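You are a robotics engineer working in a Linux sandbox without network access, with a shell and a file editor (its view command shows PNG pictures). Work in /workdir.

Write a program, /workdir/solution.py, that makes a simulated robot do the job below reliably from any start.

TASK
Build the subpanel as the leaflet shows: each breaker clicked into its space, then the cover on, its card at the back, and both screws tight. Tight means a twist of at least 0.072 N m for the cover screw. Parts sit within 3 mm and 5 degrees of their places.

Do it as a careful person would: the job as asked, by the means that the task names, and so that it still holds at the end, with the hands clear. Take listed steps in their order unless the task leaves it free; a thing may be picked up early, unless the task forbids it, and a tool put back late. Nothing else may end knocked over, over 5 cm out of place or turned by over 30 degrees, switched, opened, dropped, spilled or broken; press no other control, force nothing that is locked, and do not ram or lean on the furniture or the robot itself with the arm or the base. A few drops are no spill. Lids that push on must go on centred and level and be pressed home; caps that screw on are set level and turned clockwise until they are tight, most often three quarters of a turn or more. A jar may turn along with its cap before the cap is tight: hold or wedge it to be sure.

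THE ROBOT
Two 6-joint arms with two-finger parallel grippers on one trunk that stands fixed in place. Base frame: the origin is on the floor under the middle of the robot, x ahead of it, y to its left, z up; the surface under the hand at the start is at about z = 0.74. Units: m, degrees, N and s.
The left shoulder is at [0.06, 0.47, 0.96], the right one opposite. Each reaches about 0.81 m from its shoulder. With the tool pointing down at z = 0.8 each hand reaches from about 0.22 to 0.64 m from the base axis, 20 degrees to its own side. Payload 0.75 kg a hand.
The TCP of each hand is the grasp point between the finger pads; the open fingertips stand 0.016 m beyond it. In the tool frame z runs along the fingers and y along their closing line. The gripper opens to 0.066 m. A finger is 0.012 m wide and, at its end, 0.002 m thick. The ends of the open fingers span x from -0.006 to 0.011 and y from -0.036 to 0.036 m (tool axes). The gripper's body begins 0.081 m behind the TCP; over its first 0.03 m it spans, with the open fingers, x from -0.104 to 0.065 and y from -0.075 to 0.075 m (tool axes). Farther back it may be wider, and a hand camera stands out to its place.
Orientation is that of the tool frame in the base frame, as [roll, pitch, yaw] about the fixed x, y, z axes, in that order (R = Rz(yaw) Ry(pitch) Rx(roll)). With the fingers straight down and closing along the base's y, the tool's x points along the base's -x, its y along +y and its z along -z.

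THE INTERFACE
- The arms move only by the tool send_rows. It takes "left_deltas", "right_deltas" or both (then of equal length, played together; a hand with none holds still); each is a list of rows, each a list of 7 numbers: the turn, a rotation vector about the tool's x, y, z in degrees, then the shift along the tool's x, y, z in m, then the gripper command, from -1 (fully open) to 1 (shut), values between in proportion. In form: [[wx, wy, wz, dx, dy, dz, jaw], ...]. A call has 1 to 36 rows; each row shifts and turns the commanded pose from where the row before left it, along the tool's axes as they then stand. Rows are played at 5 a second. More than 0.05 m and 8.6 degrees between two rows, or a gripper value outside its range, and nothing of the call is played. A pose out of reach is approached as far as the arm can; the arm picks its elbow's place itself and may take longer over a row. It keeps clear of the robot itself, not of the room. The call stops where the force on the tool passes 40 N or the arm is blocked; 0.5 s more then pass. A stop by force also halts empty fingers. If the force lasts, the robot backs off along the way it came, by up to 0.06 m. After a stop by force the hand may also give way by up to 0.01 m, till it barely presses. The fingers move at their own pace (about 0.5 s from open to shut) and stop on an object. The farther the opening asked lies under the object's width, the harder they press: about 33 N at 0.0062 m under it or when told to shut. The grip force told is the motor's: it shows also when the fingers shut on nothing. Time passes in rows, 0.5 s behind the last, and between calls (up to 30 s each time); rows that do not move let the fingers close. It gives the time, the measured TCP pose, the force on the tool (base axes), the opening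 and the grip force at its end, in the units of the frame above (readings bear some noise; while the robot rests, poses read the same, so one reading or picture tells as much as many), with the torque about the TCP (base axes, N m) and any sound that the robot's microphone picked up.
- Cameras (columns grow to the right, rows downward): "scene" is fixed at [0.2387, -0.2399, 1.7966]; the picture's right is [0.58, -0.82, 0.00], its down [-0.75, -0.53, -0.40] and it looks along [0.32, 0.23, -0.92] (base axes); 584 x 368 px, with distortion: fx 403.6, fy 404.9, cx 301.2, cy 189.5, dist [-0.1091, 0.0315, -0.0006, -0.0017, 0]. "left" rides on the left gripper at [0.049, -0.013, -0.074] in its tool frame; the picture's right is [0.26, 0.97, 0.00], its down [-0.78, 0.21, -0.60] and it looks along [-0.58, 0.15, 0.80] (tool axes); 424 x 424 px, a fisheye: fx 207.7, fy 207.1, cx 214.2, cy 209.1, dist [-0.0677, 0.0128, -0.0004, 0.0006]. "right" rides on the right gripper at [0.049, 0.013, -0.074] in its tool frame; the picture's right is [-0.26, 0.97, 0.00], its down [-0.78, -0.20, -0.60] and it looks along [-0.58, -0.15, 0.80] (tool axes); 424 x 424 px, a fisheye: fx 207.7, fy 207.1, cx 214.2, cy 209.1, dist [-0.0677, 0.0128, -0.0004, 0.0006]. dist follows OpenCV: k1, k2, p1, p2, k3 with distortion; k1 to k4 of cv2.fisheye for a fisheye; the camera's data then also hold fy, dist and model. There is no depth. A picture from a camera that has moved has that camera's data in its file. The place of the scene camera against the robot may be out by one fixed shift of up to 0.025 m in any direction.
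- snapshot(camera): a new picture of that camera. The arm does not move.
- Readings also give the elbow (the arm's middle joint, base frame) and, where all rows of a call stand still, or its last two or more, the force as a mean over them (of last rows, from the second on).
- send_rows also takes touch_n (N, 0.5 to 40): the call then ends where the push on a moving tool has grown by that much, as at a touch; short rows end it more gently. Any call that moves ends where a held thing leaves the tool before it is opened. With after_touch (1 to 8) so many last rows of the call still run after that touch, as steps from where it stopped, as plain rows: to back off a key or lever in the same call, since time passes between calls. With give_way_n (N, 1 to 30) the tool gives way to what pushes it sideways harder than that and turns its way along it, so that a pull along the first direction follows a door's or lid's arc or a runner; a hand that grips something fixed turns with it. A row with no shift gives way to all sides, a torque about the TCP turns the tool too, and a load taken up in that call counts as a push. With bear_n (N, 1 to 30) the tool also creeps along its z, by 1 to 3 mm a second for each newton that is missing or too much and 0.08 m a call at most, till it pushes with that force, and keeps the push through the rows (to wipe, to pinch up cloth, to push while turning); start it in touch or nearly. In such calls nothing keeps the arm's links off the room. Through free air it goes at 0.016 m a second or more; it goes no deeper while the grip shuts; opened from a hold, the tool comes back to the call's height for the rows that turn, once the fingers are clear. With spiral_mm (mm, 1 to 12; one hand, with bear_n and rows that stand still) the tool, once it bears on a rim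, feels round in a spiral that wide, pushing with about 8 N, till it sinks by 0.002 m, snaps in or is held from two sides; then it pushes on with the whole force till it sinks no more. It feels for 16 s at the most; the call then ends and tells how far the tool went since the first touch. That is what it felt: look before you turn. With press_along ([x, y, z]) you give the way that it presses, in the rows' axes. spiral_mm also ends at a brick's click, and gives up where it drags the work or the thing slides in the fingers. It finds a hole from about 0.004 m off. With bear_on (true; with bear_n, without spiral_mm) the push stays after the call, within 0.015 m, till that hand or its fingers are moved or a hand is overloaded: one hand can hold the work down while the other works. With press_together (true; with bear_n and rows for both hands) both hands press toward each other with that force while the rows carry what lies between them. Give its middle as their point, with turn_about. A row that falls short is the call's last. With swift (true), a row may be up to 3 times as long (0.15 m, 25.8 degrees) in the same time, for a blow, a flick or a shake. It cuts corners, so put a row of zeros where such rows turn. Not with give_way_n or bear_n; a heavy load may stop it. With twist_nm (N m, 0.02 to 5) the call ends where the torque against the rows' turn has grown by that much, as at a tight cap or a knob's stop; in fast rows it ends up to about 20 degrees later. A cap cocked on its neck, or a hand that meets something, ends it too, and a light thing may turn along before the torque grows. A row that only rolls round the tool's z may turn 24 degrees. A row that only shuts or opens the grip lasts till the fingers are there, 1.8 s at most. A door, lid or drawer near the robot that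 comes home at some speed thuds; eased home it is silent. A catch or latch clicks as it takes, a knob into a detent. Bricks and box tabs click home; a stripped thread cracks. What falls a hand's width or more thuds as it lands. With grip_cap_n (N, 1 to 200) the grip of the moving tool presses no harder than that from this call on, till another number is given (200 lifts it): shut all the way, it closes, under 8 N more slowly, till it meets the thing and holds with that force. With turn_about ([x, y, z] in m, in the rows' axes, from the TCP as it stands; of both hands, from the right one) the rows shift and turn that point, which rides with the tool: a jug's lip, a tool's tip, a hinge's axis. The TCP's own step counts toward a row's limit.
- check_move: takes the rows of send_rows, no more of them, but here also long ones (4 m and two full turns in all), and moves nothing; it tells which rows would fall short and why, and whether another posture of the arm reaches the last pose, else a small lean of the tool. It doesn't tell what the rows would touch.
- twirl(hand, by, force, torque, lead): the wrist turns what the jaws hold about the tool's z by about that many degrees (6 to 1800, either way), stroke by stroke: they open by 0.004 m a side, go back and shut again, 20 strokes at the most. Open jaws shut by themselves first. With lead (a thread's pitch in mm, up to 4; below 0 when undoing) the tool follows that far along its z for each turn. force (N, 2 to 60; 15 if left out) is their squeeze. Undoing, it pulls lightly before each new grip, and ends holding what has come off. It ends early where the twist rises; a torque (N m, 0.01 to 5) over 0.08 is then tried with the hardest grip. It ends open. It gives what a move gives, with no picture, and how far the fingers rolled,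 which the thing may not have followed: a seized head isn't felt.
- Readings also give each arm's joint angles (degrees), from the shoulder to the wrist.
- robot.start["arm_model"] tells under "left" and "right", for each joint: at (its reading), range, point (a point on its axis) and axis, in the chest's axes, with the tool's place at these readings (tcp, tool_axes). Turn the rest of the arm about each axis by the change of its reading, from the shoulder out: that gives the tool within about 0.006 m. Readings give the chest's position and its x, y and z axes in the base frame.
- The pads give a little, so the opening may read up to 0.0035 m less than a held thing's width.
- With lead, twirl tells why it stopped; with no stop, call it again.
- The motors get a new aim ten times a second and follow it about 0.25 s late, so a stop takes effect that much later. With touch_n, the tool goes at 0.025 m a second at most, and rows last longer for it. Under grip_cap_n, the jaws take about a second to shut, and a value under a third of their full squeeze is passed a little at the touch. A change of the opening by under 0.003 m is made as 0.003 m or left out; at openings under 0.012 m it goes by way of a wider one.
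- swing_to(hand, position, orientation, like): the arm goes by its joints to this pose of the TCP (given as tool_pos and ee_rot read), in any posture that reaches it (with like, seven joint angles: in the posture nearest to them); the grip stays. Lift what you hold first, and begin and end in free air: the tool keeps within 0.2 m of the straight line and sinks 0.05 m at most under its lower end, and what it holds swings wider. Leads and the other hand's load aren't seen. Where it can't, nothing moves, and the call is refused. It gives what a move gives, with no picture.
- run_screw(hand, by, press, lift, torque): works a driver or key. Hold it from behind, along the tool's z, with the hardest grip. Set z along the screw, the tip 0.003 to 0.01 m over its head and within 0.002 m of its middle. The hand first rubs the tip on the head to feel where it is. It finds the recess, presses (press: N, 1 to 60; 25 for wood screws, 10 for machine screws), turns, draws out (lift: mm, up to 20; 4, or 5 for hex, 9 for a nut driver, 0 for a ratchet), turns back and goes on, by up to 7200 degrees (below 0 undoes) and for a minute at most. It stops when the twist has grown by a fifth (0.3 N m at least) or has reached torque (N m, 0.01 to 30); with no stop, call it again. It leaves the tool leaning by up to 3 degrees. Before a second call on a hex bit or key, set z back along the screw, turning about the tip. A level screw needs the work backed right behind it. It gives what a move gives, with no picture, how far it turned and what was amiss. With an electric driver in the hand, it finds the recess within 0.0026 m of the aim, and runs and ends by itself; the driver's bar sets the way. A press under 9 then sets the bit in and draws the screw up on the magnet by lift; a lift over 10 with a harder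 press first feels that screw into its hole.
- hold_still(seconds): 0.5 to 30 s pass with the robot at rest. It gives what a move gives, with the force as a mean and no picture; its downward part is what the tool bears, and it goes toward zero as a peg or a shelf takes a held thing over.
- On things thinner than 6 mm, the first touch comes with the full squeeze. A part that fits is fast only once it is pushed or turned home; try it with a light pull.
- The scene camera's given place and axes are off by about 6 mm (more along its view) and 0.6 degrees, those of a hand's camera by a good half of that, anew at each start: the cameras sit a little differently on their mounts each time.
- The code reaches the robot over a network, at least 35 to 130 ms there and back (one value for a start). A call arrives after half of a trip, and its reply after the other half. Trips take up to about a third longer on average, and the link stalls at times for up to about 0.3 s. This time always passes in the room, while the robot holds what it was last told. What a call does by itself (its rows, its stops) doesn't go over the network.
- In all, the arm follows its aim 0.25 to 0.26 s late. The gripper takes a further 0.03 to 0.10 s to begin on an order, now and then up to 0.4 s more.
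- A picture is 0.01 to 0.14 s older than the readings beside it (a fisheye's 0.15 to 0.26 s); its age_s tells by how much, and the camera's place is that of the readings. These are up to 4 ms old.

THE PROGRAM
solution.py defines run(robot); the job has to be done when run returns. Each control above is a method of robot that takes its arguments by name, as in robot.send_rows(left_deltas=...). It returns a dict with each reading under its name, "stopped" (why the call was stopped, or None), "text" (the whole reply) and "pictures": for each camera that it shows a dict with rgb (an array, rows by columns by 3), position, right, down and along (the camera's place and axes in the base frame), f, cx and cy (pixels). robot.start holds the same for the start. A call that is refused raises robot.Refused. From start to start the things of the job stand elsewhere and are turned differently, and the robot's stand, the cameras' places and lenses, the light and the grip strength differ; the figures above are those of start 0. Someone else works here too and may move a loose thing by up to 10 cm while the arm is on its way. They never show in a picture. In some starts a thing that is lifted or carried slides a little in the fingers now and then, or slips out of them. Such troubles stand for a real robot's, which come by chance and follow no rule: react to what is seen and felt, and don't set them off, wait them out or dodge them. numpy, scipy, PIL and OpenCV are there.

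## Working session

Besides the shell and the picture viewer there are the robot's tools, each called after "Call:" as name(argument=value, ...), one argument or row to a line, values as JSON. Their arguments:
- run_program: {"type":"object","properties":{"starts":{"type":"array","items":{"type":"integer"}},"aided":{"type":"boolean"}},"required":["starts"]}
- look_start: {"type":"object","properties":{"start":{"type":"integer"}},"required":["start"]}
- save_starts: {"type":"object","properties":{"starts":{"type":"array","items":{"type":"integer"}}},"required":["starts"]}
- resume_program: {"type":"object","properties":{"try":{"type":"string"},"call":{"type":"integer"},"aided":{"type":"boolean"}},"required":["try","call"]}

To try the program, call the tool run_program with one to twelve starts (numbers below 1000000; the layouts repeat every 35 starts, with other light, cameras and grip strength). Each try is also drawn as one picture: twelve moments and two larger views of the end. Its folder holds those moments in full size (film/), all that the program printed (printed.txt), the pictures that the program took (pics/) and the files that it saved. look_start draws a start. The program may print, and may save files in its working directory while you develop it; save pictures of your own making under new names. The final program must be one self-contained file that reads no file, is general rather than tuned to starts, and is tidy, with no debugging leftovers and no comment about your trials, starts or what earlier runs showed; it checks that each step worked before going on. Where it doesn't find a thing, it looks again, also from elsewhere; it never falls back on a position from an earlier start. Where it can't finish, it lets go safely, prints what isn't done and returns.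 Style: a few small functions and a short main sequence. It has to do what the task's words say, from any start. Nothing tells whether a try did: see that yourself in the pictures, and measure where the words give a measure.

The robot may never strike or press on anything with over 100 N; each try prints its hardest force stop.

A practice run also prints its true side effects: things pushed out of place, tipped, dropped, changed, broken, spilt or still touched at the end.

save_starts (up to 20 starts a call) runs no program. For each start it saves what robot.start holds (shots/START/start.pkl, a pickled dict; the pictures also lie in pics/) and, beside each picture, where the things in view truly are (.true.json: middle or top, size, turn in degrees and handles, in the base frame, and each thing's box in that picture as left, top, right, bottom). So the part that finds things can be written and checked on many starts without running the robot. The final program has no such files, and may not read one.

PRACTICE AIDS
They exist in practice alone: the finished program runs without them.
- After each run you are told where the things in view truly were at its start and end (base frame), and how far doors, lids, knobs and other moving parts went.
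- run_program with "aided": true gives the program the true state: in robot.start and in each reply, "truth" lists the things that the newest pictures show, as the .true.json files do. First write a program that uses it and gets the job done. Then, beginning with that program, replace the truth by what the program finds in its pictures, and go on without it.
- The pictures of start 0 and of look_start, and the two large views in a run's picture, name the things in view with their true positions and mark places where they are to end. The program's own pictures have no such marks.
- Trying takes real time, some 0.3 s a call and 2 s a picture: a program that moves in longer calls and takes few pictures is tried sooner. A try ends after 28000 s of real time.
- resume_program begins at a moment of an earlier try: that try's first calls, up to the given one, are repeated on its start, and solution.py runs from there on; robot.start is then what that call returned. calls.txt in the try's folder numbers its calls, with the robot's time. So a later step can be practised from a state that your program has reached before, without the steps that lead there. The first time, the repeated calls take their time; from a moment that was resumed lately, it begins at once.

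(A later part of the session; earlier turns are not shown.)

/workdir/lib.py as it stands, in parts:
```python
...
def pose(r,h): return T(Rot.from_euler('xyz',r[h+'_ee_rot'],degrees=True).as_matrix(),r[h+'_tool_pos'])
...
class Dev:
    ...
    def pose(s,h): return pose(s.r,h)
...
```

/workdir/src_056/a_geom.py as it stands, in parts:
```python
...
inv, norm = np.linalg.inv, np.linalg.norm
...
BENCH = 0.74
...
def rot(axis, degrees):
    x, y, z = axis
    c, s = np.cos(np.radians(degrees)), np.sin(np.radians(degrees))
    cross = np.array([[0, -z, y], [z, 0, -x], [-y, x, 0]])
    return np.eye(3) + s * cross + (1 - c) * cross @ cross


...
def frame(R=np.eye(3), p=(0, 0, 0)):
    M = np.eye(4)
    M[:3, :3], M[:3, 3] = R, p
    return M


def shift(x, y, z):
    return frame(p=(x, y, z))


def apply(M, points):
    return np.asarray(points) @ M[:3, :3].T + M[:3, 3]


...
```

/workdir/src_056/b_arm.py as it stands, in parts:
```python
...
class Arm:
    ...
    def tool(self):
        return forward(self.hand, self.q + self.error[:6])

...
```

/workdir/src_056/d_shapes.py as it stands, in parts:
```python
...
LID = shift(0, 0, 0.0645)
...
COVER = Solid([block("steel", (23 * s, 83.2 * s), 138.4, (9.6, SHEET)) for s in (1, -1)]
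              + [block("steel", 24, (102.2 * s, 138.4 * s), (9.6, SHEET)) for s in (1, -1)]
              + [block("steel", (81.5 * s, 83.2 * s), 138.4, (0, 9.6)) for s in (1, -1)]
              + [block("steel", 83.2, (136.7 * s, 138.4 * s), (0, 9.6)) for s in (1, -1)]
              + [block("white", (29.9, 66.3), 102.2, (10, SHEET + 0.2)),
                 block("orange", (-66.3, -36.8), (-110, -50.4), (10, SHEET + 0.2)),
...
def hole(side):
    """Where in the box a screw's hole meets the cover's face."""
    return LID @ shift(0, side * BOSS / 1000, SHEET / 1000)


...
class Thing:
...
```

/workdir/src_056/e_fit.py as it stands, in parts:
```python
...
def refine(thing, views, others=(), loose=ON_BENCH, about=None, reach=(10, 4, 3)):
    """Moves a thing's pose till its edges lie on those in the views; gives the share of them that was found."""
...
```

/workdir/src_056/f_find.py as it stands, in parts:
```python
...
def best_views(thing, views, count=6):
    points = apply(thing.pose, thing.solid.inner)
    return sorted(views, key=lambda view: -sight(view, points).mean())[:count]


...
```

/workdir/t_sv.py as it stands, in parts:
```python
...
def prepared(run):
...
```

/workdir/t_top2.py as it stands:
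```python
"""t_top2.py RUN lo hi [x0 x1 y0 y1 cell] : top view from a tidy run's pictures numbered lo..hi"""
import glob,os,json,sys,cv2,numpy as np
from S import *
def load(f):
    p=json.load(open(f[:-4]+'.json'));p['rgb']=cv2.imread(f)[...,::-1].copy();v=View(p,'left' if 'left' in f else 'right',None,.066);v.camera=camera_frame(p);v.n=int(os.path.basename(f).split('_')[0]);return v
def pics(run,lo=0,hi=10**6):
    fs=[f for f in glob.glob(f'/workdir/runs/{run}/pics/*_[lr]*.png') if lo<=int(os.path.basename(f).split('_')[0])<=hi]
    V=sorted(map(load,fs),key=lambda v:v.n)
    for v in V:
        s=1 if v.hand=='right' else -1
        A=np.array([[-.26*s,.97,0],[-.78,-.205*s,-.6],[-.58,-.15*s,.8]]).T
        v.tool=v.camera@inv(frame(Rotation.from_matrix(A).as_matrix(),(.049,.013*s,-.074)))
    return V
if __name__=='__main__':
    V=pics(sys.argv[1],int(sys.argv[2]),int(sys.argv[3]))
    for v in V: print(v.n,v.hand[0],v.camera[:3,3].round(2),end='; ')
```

View /workdir/v/a.png

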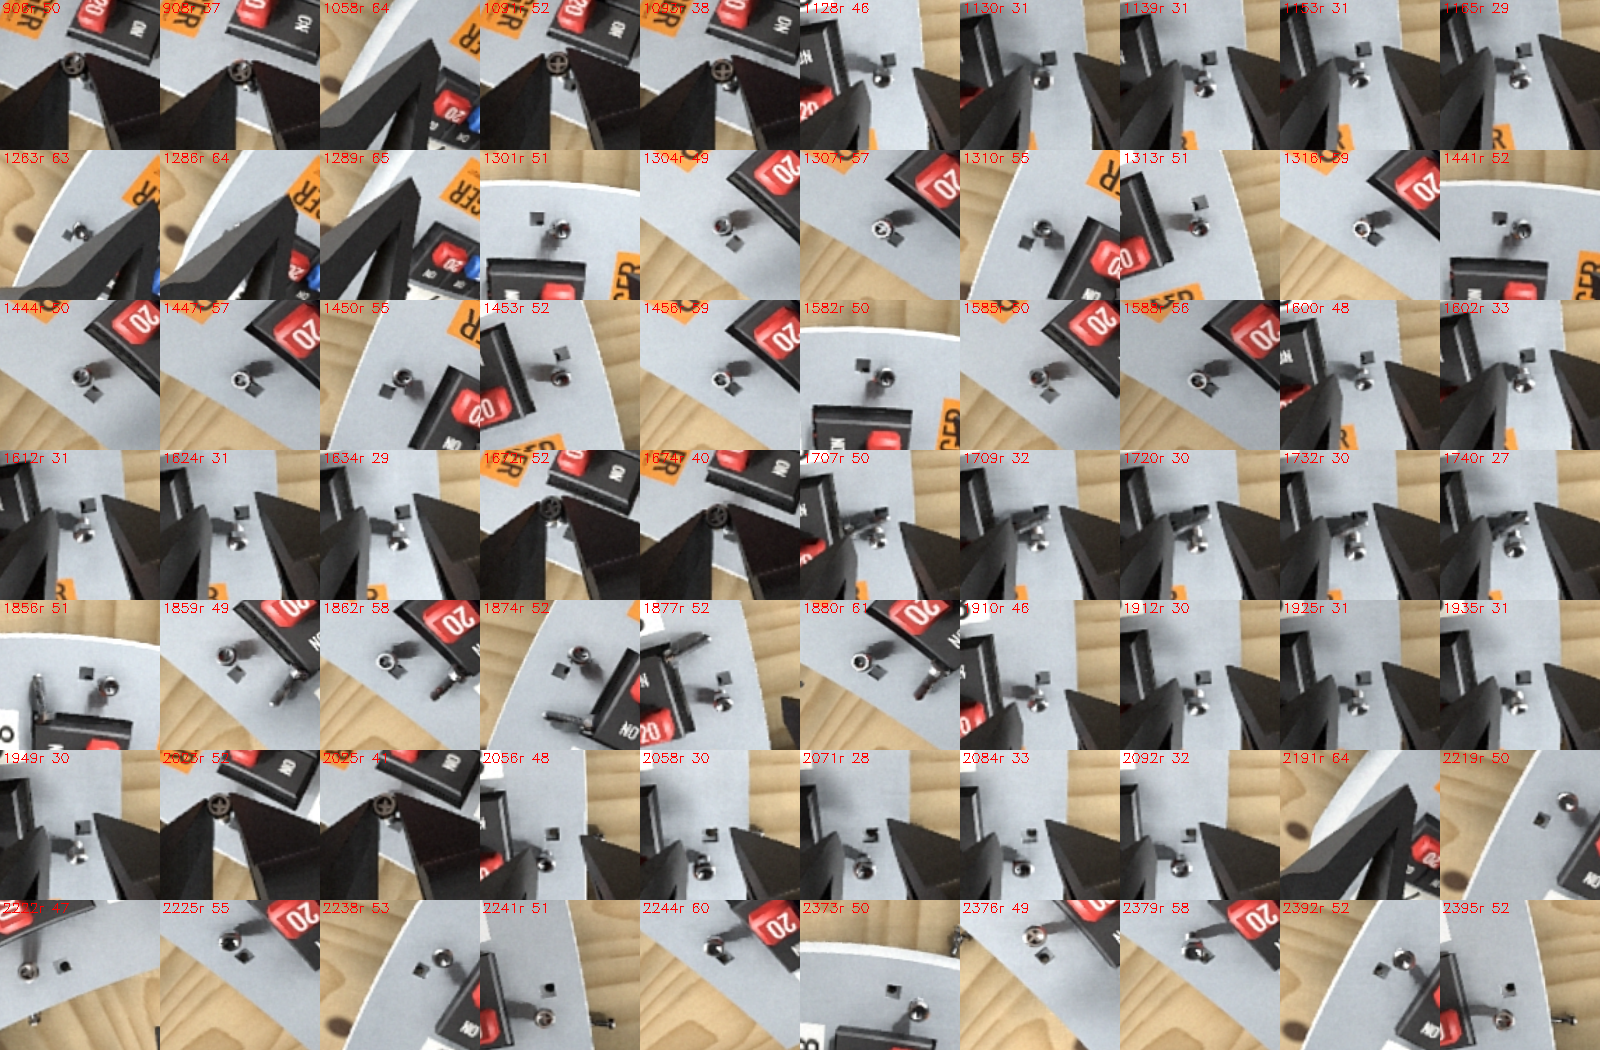

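View /workdir/v/b.png

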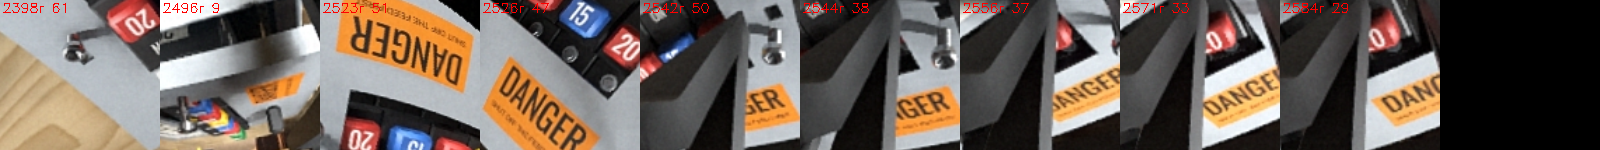

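```bash
cd /workdir; export OMP_NUM_THREADS=1; cat src/k_cover.py; cat src/e_fit.py; grep -n "cover\|COVER\|def hole" src/d_shapes.py; cat > t_a.py <<'E'
from t_sv import *
V,idx,e=prepared('056_start186')
ims=[]
for v in V:
    if v.n in (906,908,1091,1093,1672,1674,2023,2025):
        im=v.rgb[...,::-1].astype(np.uint8).copy();cv2.putText(im,f'{v.n}',(2,12),0,.45,(0,0,255));ims.append(im);print(v.n,v.tool[:3,3].round(4),v.camera[:3,3].round(4))
cv2.imwrite('v/a.png',np.vstack([np.hstack(ims[i:i+4]) for i in (0,4)]))
E
rm -f v/a.png v/b.png; timeout 100 python3 t_a.py
```

```text
# ---------------------------------------------------------------- the cover

HANGING = np.array([0.005, 0.005, 0.005, 3, 3, 3])
LEVEL = (1000, 1000, 0, 0.8, 0.8, 1.5)
STANDING = np.array([0.005, 0.005, 0.002, 0.5, 0.5, 3])


def light_enough(cover):
    """Whether the cover lies so near the left shoulder that this can lift it."""
    return norm((cover.middle - SHOULDER["left"])[:2]) < 0.54 or cover.middle[2] > BENCH + 0.025


def lid_grip(shop, cover, others, margin=0.003):
    """A grip with which the left hand can both take the cover and set it on the box, or None."""
    arm, seat = shop.left, shop.one("box").pose @ LID
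    for grip in leaning(TAB, X, (40, 30), 10.6, 20) if light_enough(cover) else ():
        M = seat @ grip.frame
        if (M[1, 2] < 0 and reaches(arm, M, 5) and reaches(arm, lifted(M, 0.04), 5)
                and reaches(arm, cover.pose @ grip.frame, 1000 * margin) and can_grip(arm, cover, grip, others, margin)):
            return grip
    return None


def slide_cover(shop, cover):
    """Slides the cover by its tab toward the left shoulder; tells whether there was a way."""
    arm, others = shop.left, shop.others(cover)
    for spot, grip in itertools.product(((0.47, 0.28), (0.5, 0.36), (0.45, 0.22), (0.54, 0.3)), grips_for(cover)):
        goal = resting(cover, np.r_[spot, 0], 0)
        if (can_grip(arm, cover, grip, others) and can_grip(arm, goal, grip, others, 0.01)
                and not in_the_way(others, cover, goal.pose, 0.01)):
            drag(shop, arm, cover, grip, goal.pose)
            return True
    return False


def fetch_cover(shop):
    """Brings the cover to where it can be lifted onto the box; gives it with the grip for that."""
    for _ in range(8):
        cover = shop.one("cover")
        grip = lid_grip(shop, cover, shop.others(cover))
        if grip:
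            return cover, grip
        if light_enough(cover):
            moved = move(shop, cover, [Z], lid_grip, home={"left": (0.44, 0.3), "right": (0.5, 0)})
        else:
            moved = slide_cover(shop, cover)
        if not (moved or make_room(shop, cover) or shove(shop, cover)):
            break
    raise Setback("the cover cannot be taken")


def watch_box(shop):
    """Leaves the right hand where its camera sees the box, clear of the cover and the left hand to come."""
    arm, box = shop.right, shop.one("box")
    seat = box.pose @ LID
    coming = [Thing("cover", COVER, lifted(seat, height) @ shift(0, -0.02, 0)) for height in (0, 0.04, 0.08)]
    M = next((M for M in vantages(arm, apply(seat, (0, -0.06, 0)), 0.21, shop.things + coming)
              if apply(inv(seat), hand_at(M, OPEN).middle)[1] < -0.2), None)
    if M is None:
        raise Setback("the box cannot be watched")
    arm.grip(OPEN)
    travel(shop, arm, M)
    arm.rest()
    arm.parked = True
    confirm(shop, arm.look(), box, STANDING, ONE_SPACE_OFF)


def watched(shop, cover, grip):
    """The grip on the cover as both cameras show it."""
    arm = shop.left
    held_as(shop, arm, arm.look(), cover, grip)
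    view, before = shop.right.look(), cover.pose
    match = refine(cover, [view], shop.things + [hand_at(arm.tool, arm.opening)], HANGING, reach=(16, 6, 3))
    note(shop, view, cover, "watched", match, before)
    log("  off", gap(shop.one("box").pose @ LID, cover.pose) * [1000, 1000, 1000, 1, 1, 1])
    if match < 0.3:
        raise Setback("the cover is not seen over the box")
    return grip._replace(frame=inv(cover.pose) @ arm.tool)


def off_seat(shop, cover):
    """How far the cover's worst corner is from its place on the box."""
    return abs(apply(inv(shop.one("box").pose @ LID) @ cover.pose, COVER.corners) - COVER.corners).max()


def lower_cover(shop, cover, grip):
    """Taps the held cover on the box till it drops over the rim and the breakers; tells whether it did."""
    arm, seat = shop.left, shop.one("box").pose @ LID
    advance(arm, lifted(seat @ watched(shop, cover, grip).frame, 0.032))
    for x, y in np.vstack([NUDGES[:1], NUDGES]):
        point = inv(watched(shop, cover, grip).frame)
        M = arm.above(seat @ shift(x, y, 0.009) @ inv(point), -0.006, point)
        slack = arm.aim(M, (0.026, 0.018, 0.012), point, LEVEL)
        for height in (0.004, 0, -0.004):
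            arm.dip(height + gap(arm.tool @ point, M @ point)[2], slack, point)
            log("  tap", height, gap(seat, arm.tool @ point) * [1000, 1000, 1000, 1, 1, 1], arm.force)
            if gap(M @ point, arm.tool @ point)[2] > height + 0.0035:
                break
        watched(shop, cover, grip)
        if off_seat(shop, cover) < 0.0045:
            return True
        arm.dip(0.016, point=point)
    return False


def seated(shop, cover):
    """Whether a close look shows the cover down on the box at all four corners."""
    box = shop.one("box")
    if off_seat(shop, cover) > 0.012:
        return False
    views = look_round(shop, apply(box.pose, (0, 0, 0.07)), 0.2, 3)
    box.pose = levelled(box.pose, BENCH)
    for thing, loose in ((cover, HANGING), (box, SEEN_BEFORE), (cover, HANGING)):
        match = refine(thing, views, shop.things, loose)
    for view in views:
        note(shop, view, cover, "seated", match, box.pose @ LID)
    return match > 0.3 and off_seat(shop, cover) < 0.0035


def put_cover_on(shop):
    for _ in range(4):
        if seated(shop, shop.one("cover")):
            return build_in(shop, shop.one("cover"), LID)
        station_box(shop)
        cover, grip = fetch_cover(shop)
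        watch_box(shop)
        take(shop, shop.left, cover, grip)
        travel(shop, shop.left, lifted(shop.one("box").pose @ LID @ grip.frame, 0.055), [(cover, grip)])
        if not lower_cover(shop, cover, grip):
            break
        let_go(shop.left, grip)
    raise Setback("the cover does not go down on the box")


# ---------------------------------------------------------------- fitting shapes to pictures

TONE = np.array([[1 / 3, 1 / 3, 1 / 3], [2, 0, -2], [-1, 2, -1]], np.float32).T
ON_BENCH = np.array([0.02, 0.02, 0.0004, 0.3, 0.3, 20])
LYING = np.array([0.003, 0.003, 1e-5, 0.01, 0.01, 10])
IN_HAND = np.array([0.004, 0.0008, 0.004, 1, 8, 1])


def tone(rgb):
    """Log brightness and two log colour contrasts."""
    return np.log(np.asarray(rgb, np.float32) + 20) @ TONE


TONES = tone(list(PAINTS.values()) + [(0, 0, 0)])


def trace(view, rays, things):
    """Depth, paint and owner (-1: the bench) of what these rays of a view should meet."""
    eye = view.camera[:3, 3]
    depth = (BENCH - eye[2]) / np.minimum(rays[:, 2], -1e-3)
    x, y, _ = (eye + rays * depth[:, None]).T
    paint = np.where((x > 0.18) & (x < 1.1) & (y > -0.85) & (y < 0.75), PAINT["wood"], HIDDEN)
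    owner = np.full(len(rays), -1)
    for number, thing in enumerate(things + [Thing("hand", fingers(round(view.opening * 1000)), view.tool)]):
        near = np.flatnonzero(norm(np.cross(rays, thing.middle - eye), axis=1) < thing.solid.radius)
        if len(near):
            t, hit = thing.solid.cast(apply(inv(thing.pose), eye), rays[near] @ thing.pose[:3, :3])
            first = t < depth[near]
            depth[near[first]], paint[near[first]], owner[near[first]] = t[first], hit[first], number
    paint[(rays @ view.camera[:3, 2] < 0.53) | (rays @ view.tool[:3, 2] < 0.25)] = HIDDEN
    return depth, paint, owner


def outline(thing, view, others):
    """The thing's edge points where the paint changes in this view: points, normals in the picture, contrasts."""
    points, tangents = apply(thing.pose, thing.solid.points), thing.solid.tangents @ thing.pose[:3, :3].T
    away = points - view.camera[:3, 3]
    across = np.cross(unit(away), tangents)
    (d1, p1, o1), (d2, p2, o2) = (trace(view, unit(away + s * unit(across)), [thing] + others) for s in (1e-4, -1e-4))
    keep = (p1 != p2) & (np.maximum(p1, p2) < HIDDEN) & (abs(np.minimum(d1, d2) - norm(away, axis=1)) < 0.002)
    keep &= ((o1 == 0) | (o2 == 0)) & (norm(across, axis=1) > 0.3) & ~(np.isin(p1, MURKY) & np.isin(p2, MURKY))
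    uv = view.pixels(points[keep])
    along = unit(view.pixels(points[keep] + 1e-4 * tangents[keep]) - uv)
    side = view.pixels(points[keep] + 1e-4 * across[keep]) - uv
    return points[keep], unit(side - along * (side * along).sum(1, keepdims=True)), (TONES[p1] - TONES[p2])[keep]


def edge_strength(view, uv, normals, contrasts, offsets):
    """How much of the expected contrast shows at each offset along each normal."""
    steps = np.arange(offsets[0] - 3, offsets[-1] + 3.1, 0.5)
    profile = sample(view.tones, uv[:, None] + steps[:, None] * normals[:, None])
    profile = np.einsum("nkc,nc->nk", profile, contrasts) / ((contrasts ** 2).sum(1, keepdims=True) + 0.05)
    kernel = (steps[:, None] - offsets) * np.exp(-(steps[:, None] - offsets) ** 2 / 2)
    return np.clip(profile @ (2.6 * kernel / abs(kernel).sum(0)), 0, 1.5)


def refine(thing, views, others=(), loose=ON_BENCH, about=None, reach=(10, 4, 3)):
    """Moves a thing's pose till its edges lie on those in the views; gives the share of them that was found."""
    about = shift(*thing.middle) if about is None else about
    start, x, found = inv(about) @ thing.pose, np.zeros(6), np.zeros(1)
    others = [other for other in others if other is not thing]
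    for pixels in reach:
        offsets, strength, J = np.arange(-pixels, pixels + 0.1, 0.5), [], []
        for view in views:
            points, normals, contrasts = outline(thing, view, others)
            if len(points) > 3:
                uv, own = view.pixels(points), apply(inv(thing.pose), points)
                strength.append(edge_strength(view, uv, normals, contrasts, offsets))
                moved = [view.pixels(apply(about @ nudged(np.eye(4), x + d) @ start, own)) for d in np.eye(6) * 1e-4]
                J.append(((moved - uv) * normals).sum(2).T * 1e4)
        if not J:
            return 0.0
        strength, J, dx = np.vstack(strength) ** 2, np.vstack(J), np.zeros(6)
        for width in np.geomspace(pixels / 2, 1, 14):
            belief = strength * np.exp(-((offsets - (J @ dx)[:, None]) / width) ** 2 / 2)
            found = belief.sum(1) / (belief.sum(1) + 0.4)
            weighted = J.T * found * min(1, 60 / len(J)) / width ** 2 * 4
            dx = np.linalg.solve(weighted @ J + np.diag(loose ** -2.0),
                                 weighted @ (belief @ offsets / (belief.sum(1) + 1e-9)) - x / loose ** 2)
        x = x + dx
        thing.pose = about @ nudged(np.eye(4), x) @ start
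    return found.mean()
82:COVER = Solid([block("steel", (23 * s, 83.2 * s), 138.4, (9.6, SHEET)) for s in (1, -1)]
100:SOLIDS = {"box": BOX, "cover": COVER, "driver": DRIVER, "leaflet": LEAFLET, "screw": SCREW,
104:def hole(side):
105:    """Where in the box a screw's hole meets the cover's face."""
906 [ 0.3185 -0.3067  0.8662] [ 0.3385 -0.3123  0.9578]
908 [ 0.3199 -0.3072  0.8531] [ 0.3403 -0.3134  0.9445]
1091 [ 0.3186 -0.305   0.8676] [ 0.3386 -0.3122  0.9591]
1093 [ 0.3188 -0.3056  0.854 ] [ 0.3388 -0.3129  0.9454]
1672 [ 0.316  -0.3043  0.8679] [ 0.3358 -0.3108  0.9595]
1674 [ 0.3176 -0.3054  0.8561] [ 0.3377 -0.3116  0.9476]
2023 [ 0.3099 -0.3053  0.8681] [ 0.3294 -0.3114  0.9597]
2025 [ 0.3103 -0.3027  0.8574] [ 0.3296 -0.3086  0.9491]
```

View /workdir/v/a.png

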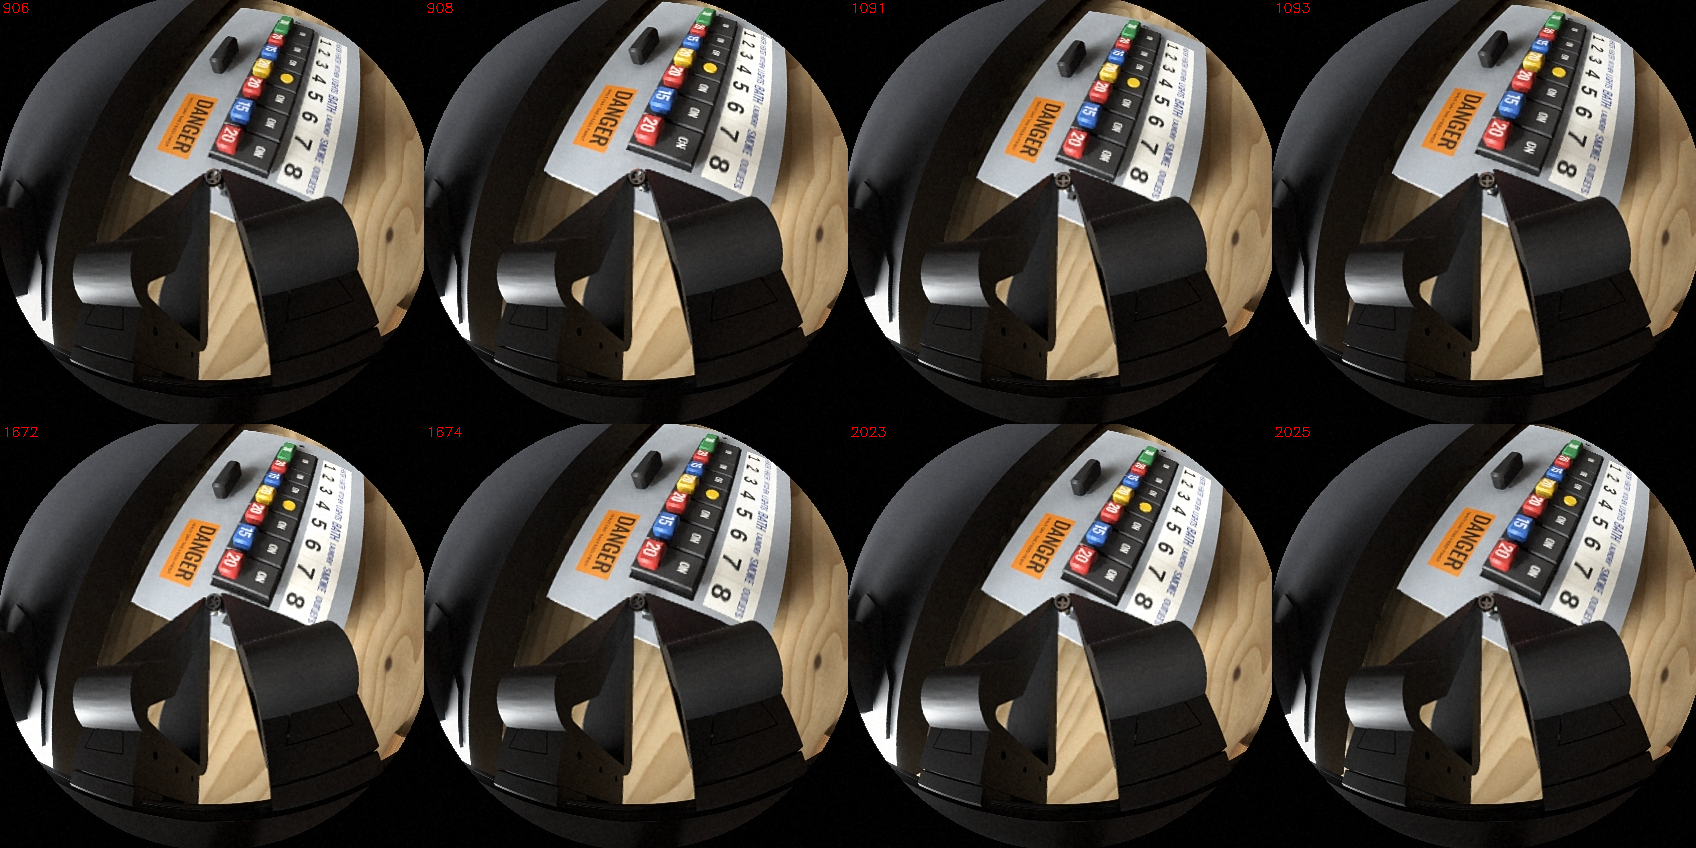

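```bash
cd /workdir; export OMP_NUM_THREADS=1; cat src/j_breakers.py; sed -n 70,110p src/d_shapes.py; cat > t_a.py <<'E'
from t_sv import *
V,idx,e=prepared('056_start186')
print([(v.n,v.hand[0]) for v in V if 700<v.n<905])
def tri(W,guess):
    c=Thing('cover',COVER,guess)
    for r in ((24,10,4),(6,3)): m=refine(c,W,[],np.array([.01,.01,.01,5,5,5]),reach=r)
    return c,m
for name,ns,xy,yaw in (('a',range(1301,1317),(.315,-.17),-3),('b',range(1441,1457),(.315,-.17),-3),('c',range(1856,1881),(.31,-.17),-5),('d',range(2219,2245),(.31,-.16),-5),('s',range(968,1050),(.32,-.17),-3),('t',range(1185,1260),(.32,-.17),-3),('u',range(2114,2190),(.315,-.16),-5)):
    W=[v for v in V if v.n in ns]
    g=frame(rot(Z,yaw),(*xy,BENCH))@LID
    if len(W)>8: W=best_views(Thing('cover',COVER,g),W,8)
    c,m=tri(W,g)
    print(name,round(m,2),[(1000*(apply(c.pose@inv(LID),hole(s)[:3,3])-[0,0,BENCH])).round(1) for s in (-1,1)],c.pose[:3,2].round(3))
E
timeout 100 python3 t_a.py
```

```text
# ---------------------------------------------------------------- the breakers

ORDER = (("green", 1.5), ("red", 3), ("blue", 4), ("yellow", 5), ("red", 6), ("blue", 7), ("red", 8))
NUDGES = np.array([(0, 0), (0, 0.6), (0, -0.6), (0.8, 0.3), (-0.8, -0.3), (0, 0), (0, 1), (0, -1), (1, -0.5), (-1, 0.5)]) / 1000
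SEATED = np.array([0.002, 0.002, 0.002, 2, 2, 2])


def build_in(shop, part, place):
    """Makes a part a piece of the box."""
    box = shop.one("box")
    pieces = [(paint, apply(place, np.divide(corners, 1000)) * 1000) for paint, corners in part.solid.parts]
    box.solid = Solid(box.solid.parts + pieces, 4)
    shop.use_up(part)
    next(other for other in shop.kit if other.name == "box").solid = box.solid


def sight_in(shop, arm, part, grip, guesses=()):
    """Corrects the box's pose and the grip on a part from one picture."""
    view = arm.look()
    grip = held_as(shop, arm, view, part, grip)
    confirm(shop, view, shop.one("box"), guesses=guesses)
    return grip


def press_home(arm, M):
    """Presses straight down toward a tool frame, harder while nothing gives way; tells whether it clicked."""
    snaps, force = arm.snaps, 0
    while arm.snaps == snaps and force < 38:
        height = arm.tool[2, 3] - M[2, 3]
        pushed = arm.press([lifted(M, max(0, height - 0.002))], -force * Z)
        log(f"press {force}", arm.force, (gap(M, arm.tool) * [1000, 1000, 1000, 1, 1, 1]).round(1))
        if not pushed or force > 11 and height > 0.007 and arm.tool[2, 3] - M[2, 3] > 0.007:
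            break
        force = force / 2 if arm.tool[2, 3] - M[2, 3] < height - 0.003 else force + 4
    arm.press([arm.tool], np.zeros(3))
    return arm.snaps > snaps


def click_in(shop, breaker, grip, seat):
    """Lowers the held breaker beside its neighbour and presses it home; tells whether it clicked."""
    arm, box = shop.right, shop.one("box")

    def hover(x, y, height, within):
        M = box.pose @ shift(x, y, height) @ seat @ grip.frame
        done = arm.line(M, 0.006) and (arm.settle(M, within, 4) < 3 or arm.settle(M, within, 4) < 5)
        note(shop, None, breaker, f"down {height}", arm.force, M @ inv(grip.frame), arm.tool @ inv(grip.frame))
        return done
    grip = sight_in(shop, arm, breaker, grip, guesses=ONE_SPACE_OFF)
    if not (hover(0, -0.004, 0.07, 1.5) and hover(0, -0.004, 0.034, 1.5) and hover(0, -0.001, 0.018, 0.8)):
        return False
    for x, y in NUDGES[:5]:
        grip = sight_in(shop, arm, breaker, grip)
        if not hover(x, y, 0.014, 0.4):
            break
        if press_home(arm, box.pose @ shift(x, y, 0) @ seat @ grip.frame):
            return True
        arm.line(lifted(box.pose @ seat @ grip.frame, 0.018), 0.003, free=False)
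    return False


def insert_breaker(shop, colour, space):
    station_box(shop)
    arm, breaker, box = shop.right, stand_ready(shop, colour), shop.one("box")
    seat = shift(0, 0.0254 * (4.5 - space), 0.013)
    take(shop, arm, breaker, TOP_GRIP)
    travel(shop, arm, box.pose @ shift(0, -0.004, 0.09) @ seat @ TOP_GRIP.frame, [(breaker, TOP_GRIP)])
    for _ in range(2):
        if click_in(shop, breaker, TOP_GRIP, seat):
            let_go(arm, TOP_GRIP)
            breaker.pose = box.pose @ seat
            confirm(shop, arm.look(), breaker, SEATED)
            return build_in(shop, breaker, seat)
        arm.line(raised(arm.hand, arm.tool, 0.07), 0.006)
    raise Setback(f"the {colour} breaker does not click in")
                  block(colour, (-16.7, -3.6), w - 3.5, (70.6, 81)), block(colour, (23.1, 36.7), w - 1.6, (57, 58.8))])


BOSS, RIM, SHEET = 122, 74, 11.5
LID = shift(0, 0, 0.0645)
SPACES = 25.4 * (3.5 - np.arange(8))
BOX = Solid([block("floor", 79, 134, (0, 3)), block("black", 40.3, 104, (3, 18.5))]
            + [block("steel", (77.2 * s, 79.7 * s), 134.5, (0, RIM)) for s in (1, -1)]
            + [block("steel", 79.7, (132 * s, 134.5 * s), (0, RIM)) for s in (1, -1)]
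            + [rod("steel", 10.2, (RIM - 3, RIM), y=BOSS * s) for s in (1, -1)]
            + [rod("dark", 2, (RIM - 3, RIM + 0.1), y=BOSS * s) for s in (1, -1)]
            + [block("copper", (15.3, 30.2), (y - 2.3, y + 2.3), (17, 24)) for y in SPACES], 4)
COVER = Solid([block("steel", (23 * s, 83.2 * s), 138.4, (9.6, SHEET)) for s in (1, -1)]
              + [block("steel", 24, (102.2 * s, 138.4 * s), (9.6, SHEET)) for s in (1, -1)]
              + [block("steel", (81.5 * s, 83.2 * s), 138.4, (0, 9.6)) for s in (1, -1)]
              + [block("steel", 83.2, (136.7 * s, 138.4 * s), (0, 9.6)) for s in (1, -1)]
              + [block("white", (29.9, 66.3), 102.2, (10, SHEET + 0.2)),
                 block("orange", (-66.3, -36.8), (-110, -50.4), (10, SHEET + 0.2)),
                 block("dark", (-54.9, -44.3), 21, (SHEET, 31.5))]
              + [block("dark", 3, (BOSS * s - 3, BOSS * s + 3), (10, SHEET + 0.1)) for s in (1, -1)], 4)
SCREW = Solid([rod("metal", 2, (0, 18.5)), rod("metal", 4.3, (18.5, 22))], 1)
SCREW_FILL = np.array([point for point in itertools.product(np.arange(-3.5, 4), np.arange(-3.5, 4), np.arange(1, 22, 2))
                       if np.hypot(*point[:2]) < (4.3 if point[2] > 18.5 else 2)]) / 1000
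HOLDER = Solid([block("pine", 19, 40, (0, 19))] + [rod("dark", 2, (15, 19.1), y=20 * s) for s in (1, -1)])
DRIVER = Solid([rod("metal", 2.9, (-102, -5)), rod("orange", (10, 12.8, 12.2), (-5, 0, 19.5)),
                rod("dark", (12.2, 15.1, 16.2, 16.3), (19.5, 36, 52, 85)), rod("orange", (16.3, 14.8, 8), (85, 96, 102))], 5)
LEAFLET = Solid([("white", [(x, y, z) for x, z in ((0, 0), (0, 3), (190, 265), (193, 0)) for y in (-210, 210)])], 10)
STAND = Solid([block("stand", (-100, 185), 700, (700, 860))], 40)
UNKNOWN = Solid([block("unknown", 110, 110, (0, 130))], 40)
COLOURS = ("green", "red", "blue", "yellow")
SOLIDS = {"box": BOX, "cover": COVER, "driver": DRIVER, "leaflet": LEAFLET, "screw": SCREW,
          **{colour: breaker_solid(colour) for colour in COLOURS}}


def hole(side):
    """Where in the box a screw's hole meets the cover's face."""
    return LID @ shift(0, side * BOSS / 1000, SHEET / 1000)


def finger_parts(opening, grown=0.0):
    sections = ((16.5 + grown, 6, 2), (-50, 30, 24), (-75, 30, 24))
[(702, 'r'), (716, 'r'), (724, 'r'), (727, 'r'), (730, 'r'), (733, 'r'), (736, 'r'), (740, 'r'), (753, 'r'), (755, 'r'), (791, 'r'), (798, 'r'), (801, 'r'), (804, 'r'), (807, 'r'), (810, 'r'), (813, 'r'), (826, 'r'), (834, 'r'), (837, 'r'), (840, 'r'), (843, 'r'), (846, 'r'), (849, 'r'), (865, 'r'), (874, 'r'), (877, 'r'), (880, 'r'), (883, 'r'), (886, 'r'), (889, 'r')]
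a 0.63 [array([ 315.4, -294.7,   76.5]), array([324.2, -51.1,  87.1])] [-0.    -0.044  0.999]
b 0.62 [array([ 314.6, -295. ,   76.6]), array([323.5, -51.4,  87.9])] [-0.001 -0.046  0.999]
c 0.59 [array([ 303.1, -292.3,   76.6]), array([322.3, -49.3,  87. ])] [-0.002 -0.043  0.999]
d 0.64 [array([ 299.7, -284.2,   76.2]), array([320.8, -41.1,  78. ])] [ 0.002 -0.007  1.   ]
s 0.57 [array([ 310.3, -294.8,   76. ]), array([323.6, -51.2,  81.1])] [-0.013 -0.02   1.   ]
t 0.57 [array([ 314.6, -294.8,   76.9]), array([324. , -51.2,  87.1])] [-0.005 -0.042  0.999]
u 0.58 [array([ 299.4, -285.6,   75.9]), array([321.5, -42.7,  80.4])] [-0.014 -0.017  1.   ]
```

```bash
cd /workdir; export OMP_NUM_THREADS=1; cat > t_a.py <<'E'
from t_sv import *
V,idx,e=prepared('056_start186')
ims=[]
for v in V:
    if v.n in (724,727,730,733,736,740,753,755,791,798,801,804,807,810,813,826,834,837,840,843,846,849,865,874,877,880,883,886,889):
        im=cv2.resize(v.rgb[...,::-1].astype(np.uint8),(280,280),interpolation=cv2.INTER_AREA);cv2.putText(im,f'{v.n}',(2,12),0,.45,(0,0,255));ims.append(im)
print([(v.n,v.hand[0]) for v in V if 600<v.n<702 or 905<v.n<970])
ims=[]
for v in V:
    if 640<v.n<760 or 905<v.n<968:
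        im=cv2.resize(v.rgb[...,::-1].astype(np.uint8),(280,280),interpolation=cv2.INTER_AREA);cv2.putText(im,f'{v.n}{v.hand[0]}',(2,12),0,.45,(0,0,255));ims.append(im)
while len(ims)%6: ims.append(ims[0]*0)
cv2.imwrite('v/a.png',np.vstack([np.hstack(ims[i:i+6]) for i in range(0,len(ims),6)]))
E
rm -f v/a.png; timeout 100 python3 t_a.py
```

```text
[(611, 'l'), (612, 'r'), (614, 'l'), (615, 'r'), (626, 'l'), (627, 'r'), (629, 'l'), (630, 'r'), (639, 'l'), (640, 'r'), (642, 'l'), (643, 'r'), (654, 'l'), (655, 'r'), (657, 'l'), (658, 'r'), (669, 'l'), (670, 'r'), (676, 'r'), (679, 'r'), (682, 'r'), (692, 'r'), (696, 'r'), (699, 'r'), (906, 'r'), (908, 'r'), (944, 'r'), (951, 'r'), (954, 'r'), (957, 'r'), (968, 'r')]
```

View /workdir/v/a.png

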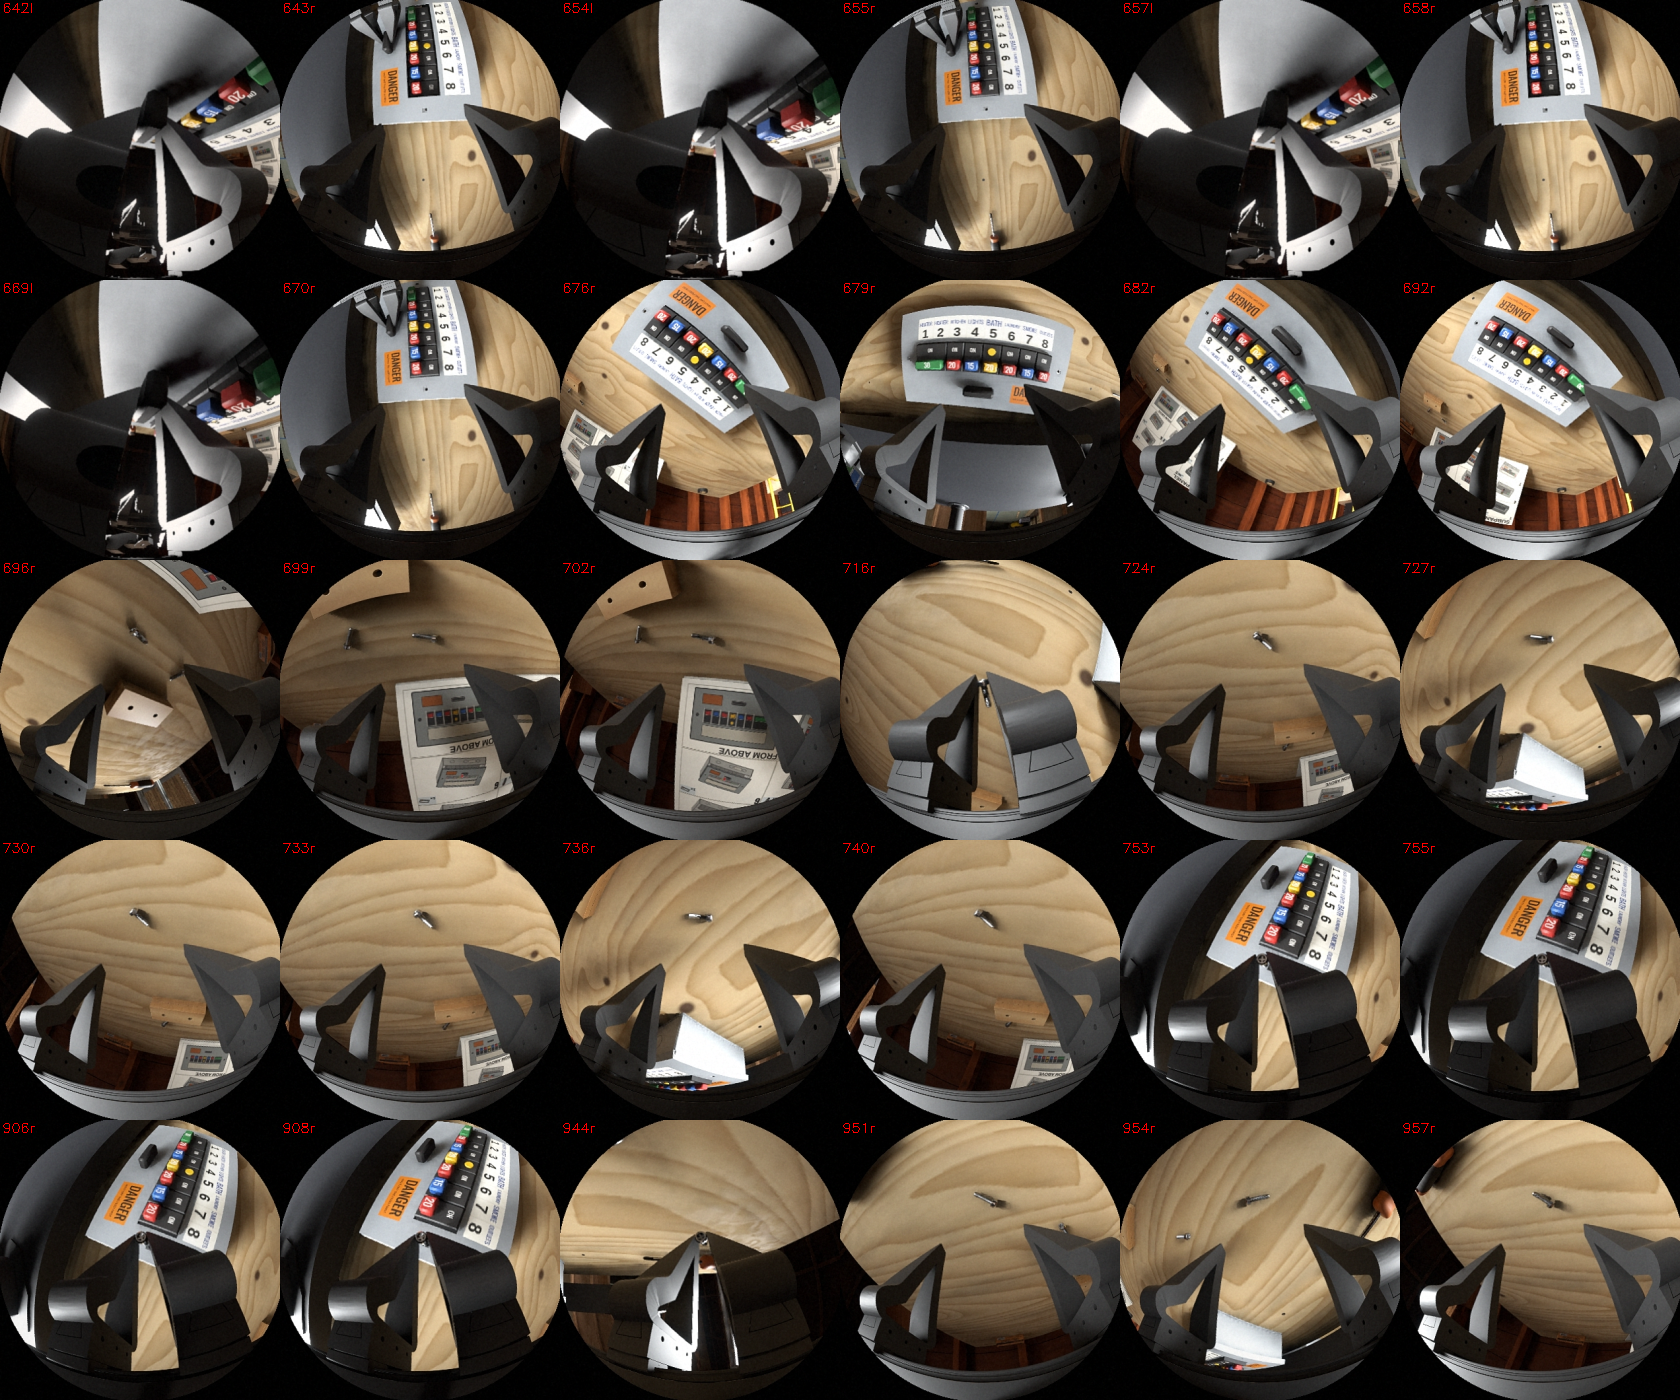

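```bash
cd /workdir; export OMP_NUM_THREADS=1; cat > t_a.py <<'E'
from t_sv import *
V,idx,e=prepared('056_start186')
def tri(W,guess):
    best=(0,None)
    for d in ((0,0),(.01,0),(-.01,0),(0,.01),(0,-.01)):
        c=Thing('cover',COVER,shift(*d,0)@guess)
        for r in ((24,10,4),(6,3)): m=refine(c,W,[],np.array([.01,.01,.01,5,5,5]),reach=r)
        best=max(best,(m,c),key=lambda h:h[0])
    return best[::-1]
for ns,xy,yaw in (((676,679,682),(.32,-.085),-3),((692,),(.32,-.17),-3),((753,755),(.32,-.17),-3),((906,908),(.32,-.17),-3),((1091,1093),(.32,-.17),-3),((1128,1130),(.32,-.17),-3),((1301,1304,1307),(.32,-.17),-3),((2023,2025),(.31,-.17),-5),((2056,2058),(.31,-.165),-5)):
    W=[v for v in V if v.n in ns]
    g=frame(rot(Z,yaw),(*xy,BENCH))@LID
    c,m=tri(W,g)
    print(ns,round(m,2),[(1000*(apply(c.pose@inv(LID),hole(s)[:3,3])-[0,0,BENCH])).round(1) for s in (-1,1)],c.pose[:3,2].round(3))
    if ns[0]==676: ims=[v.rgb[...,::-1].astype(np.uint8) for v in W]
ims=[v.rgb[...,::-1].astype(np.uint8) for v in V if v.n in (676,679,682,692)]
ims2=[v.rgb[...,::-1].astype(np.uint8) for v in V if v.n in (1301,1304,2219,2222)]
cv2.imwrite('v/a.png',np.vstack([np.hstack(ims),np.hstack(ims2)]))
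E
rm -f v/a.png; timeout 100 python3 t_a.py
```

```text
(676, 679, 682) 0.62 [array([ 310.5, -209.6,   76.8]), array([328.2,  33.7,  78.3])] [ 0.001 -0.006  1.   ]
(692,) 0.64 [array([ 310.8, -292. ,   76.3]), array([323.2, -48.3,  78.3])] [-0.002 -0.008  1.   ]
(753, 755) 0.62 [array([ 311.9, -293.8,   77.1]), array([323.6, -50.1,  76.3])] [-0.003  0.003  1.   ]
(906, 908) 0.58 [array([ 311.4, -295.1,   77.1]), array([323.4, -51.4,  76.6])] [-0.001  0.002  1.   ]
(1091, 1093) 0.58 [array([ 311.2, -295.2,   76.8]), array([323.3, -51.5,  76.6])] [0.    0.001 1.   ]
(1128, 1130) 0.44 [array([ 308.1, -295.5,   82.6]), array([319.4, -51.9,  90.7])] [-0.123 -0.027  0.992]
(1301, 1304, 1307) 0.62 [array([ 315.5, -294.6,   76.5]), array([324.5, -50.9,  87. ])] [ 0.002 -0.043  0.999]
(2023, 2025) 0.56 [array([ 302.8, -292.2,   77.9]), array([322.7, -49.1,  85.2])] [-0.003 -0.03   1.   ]
(2056, 2058) 0.54 [array([ 300.1, -287.3,   75.8]), array([322.5, -44.3,  76.8])] [-0.004 -0.004  1.   ]
```

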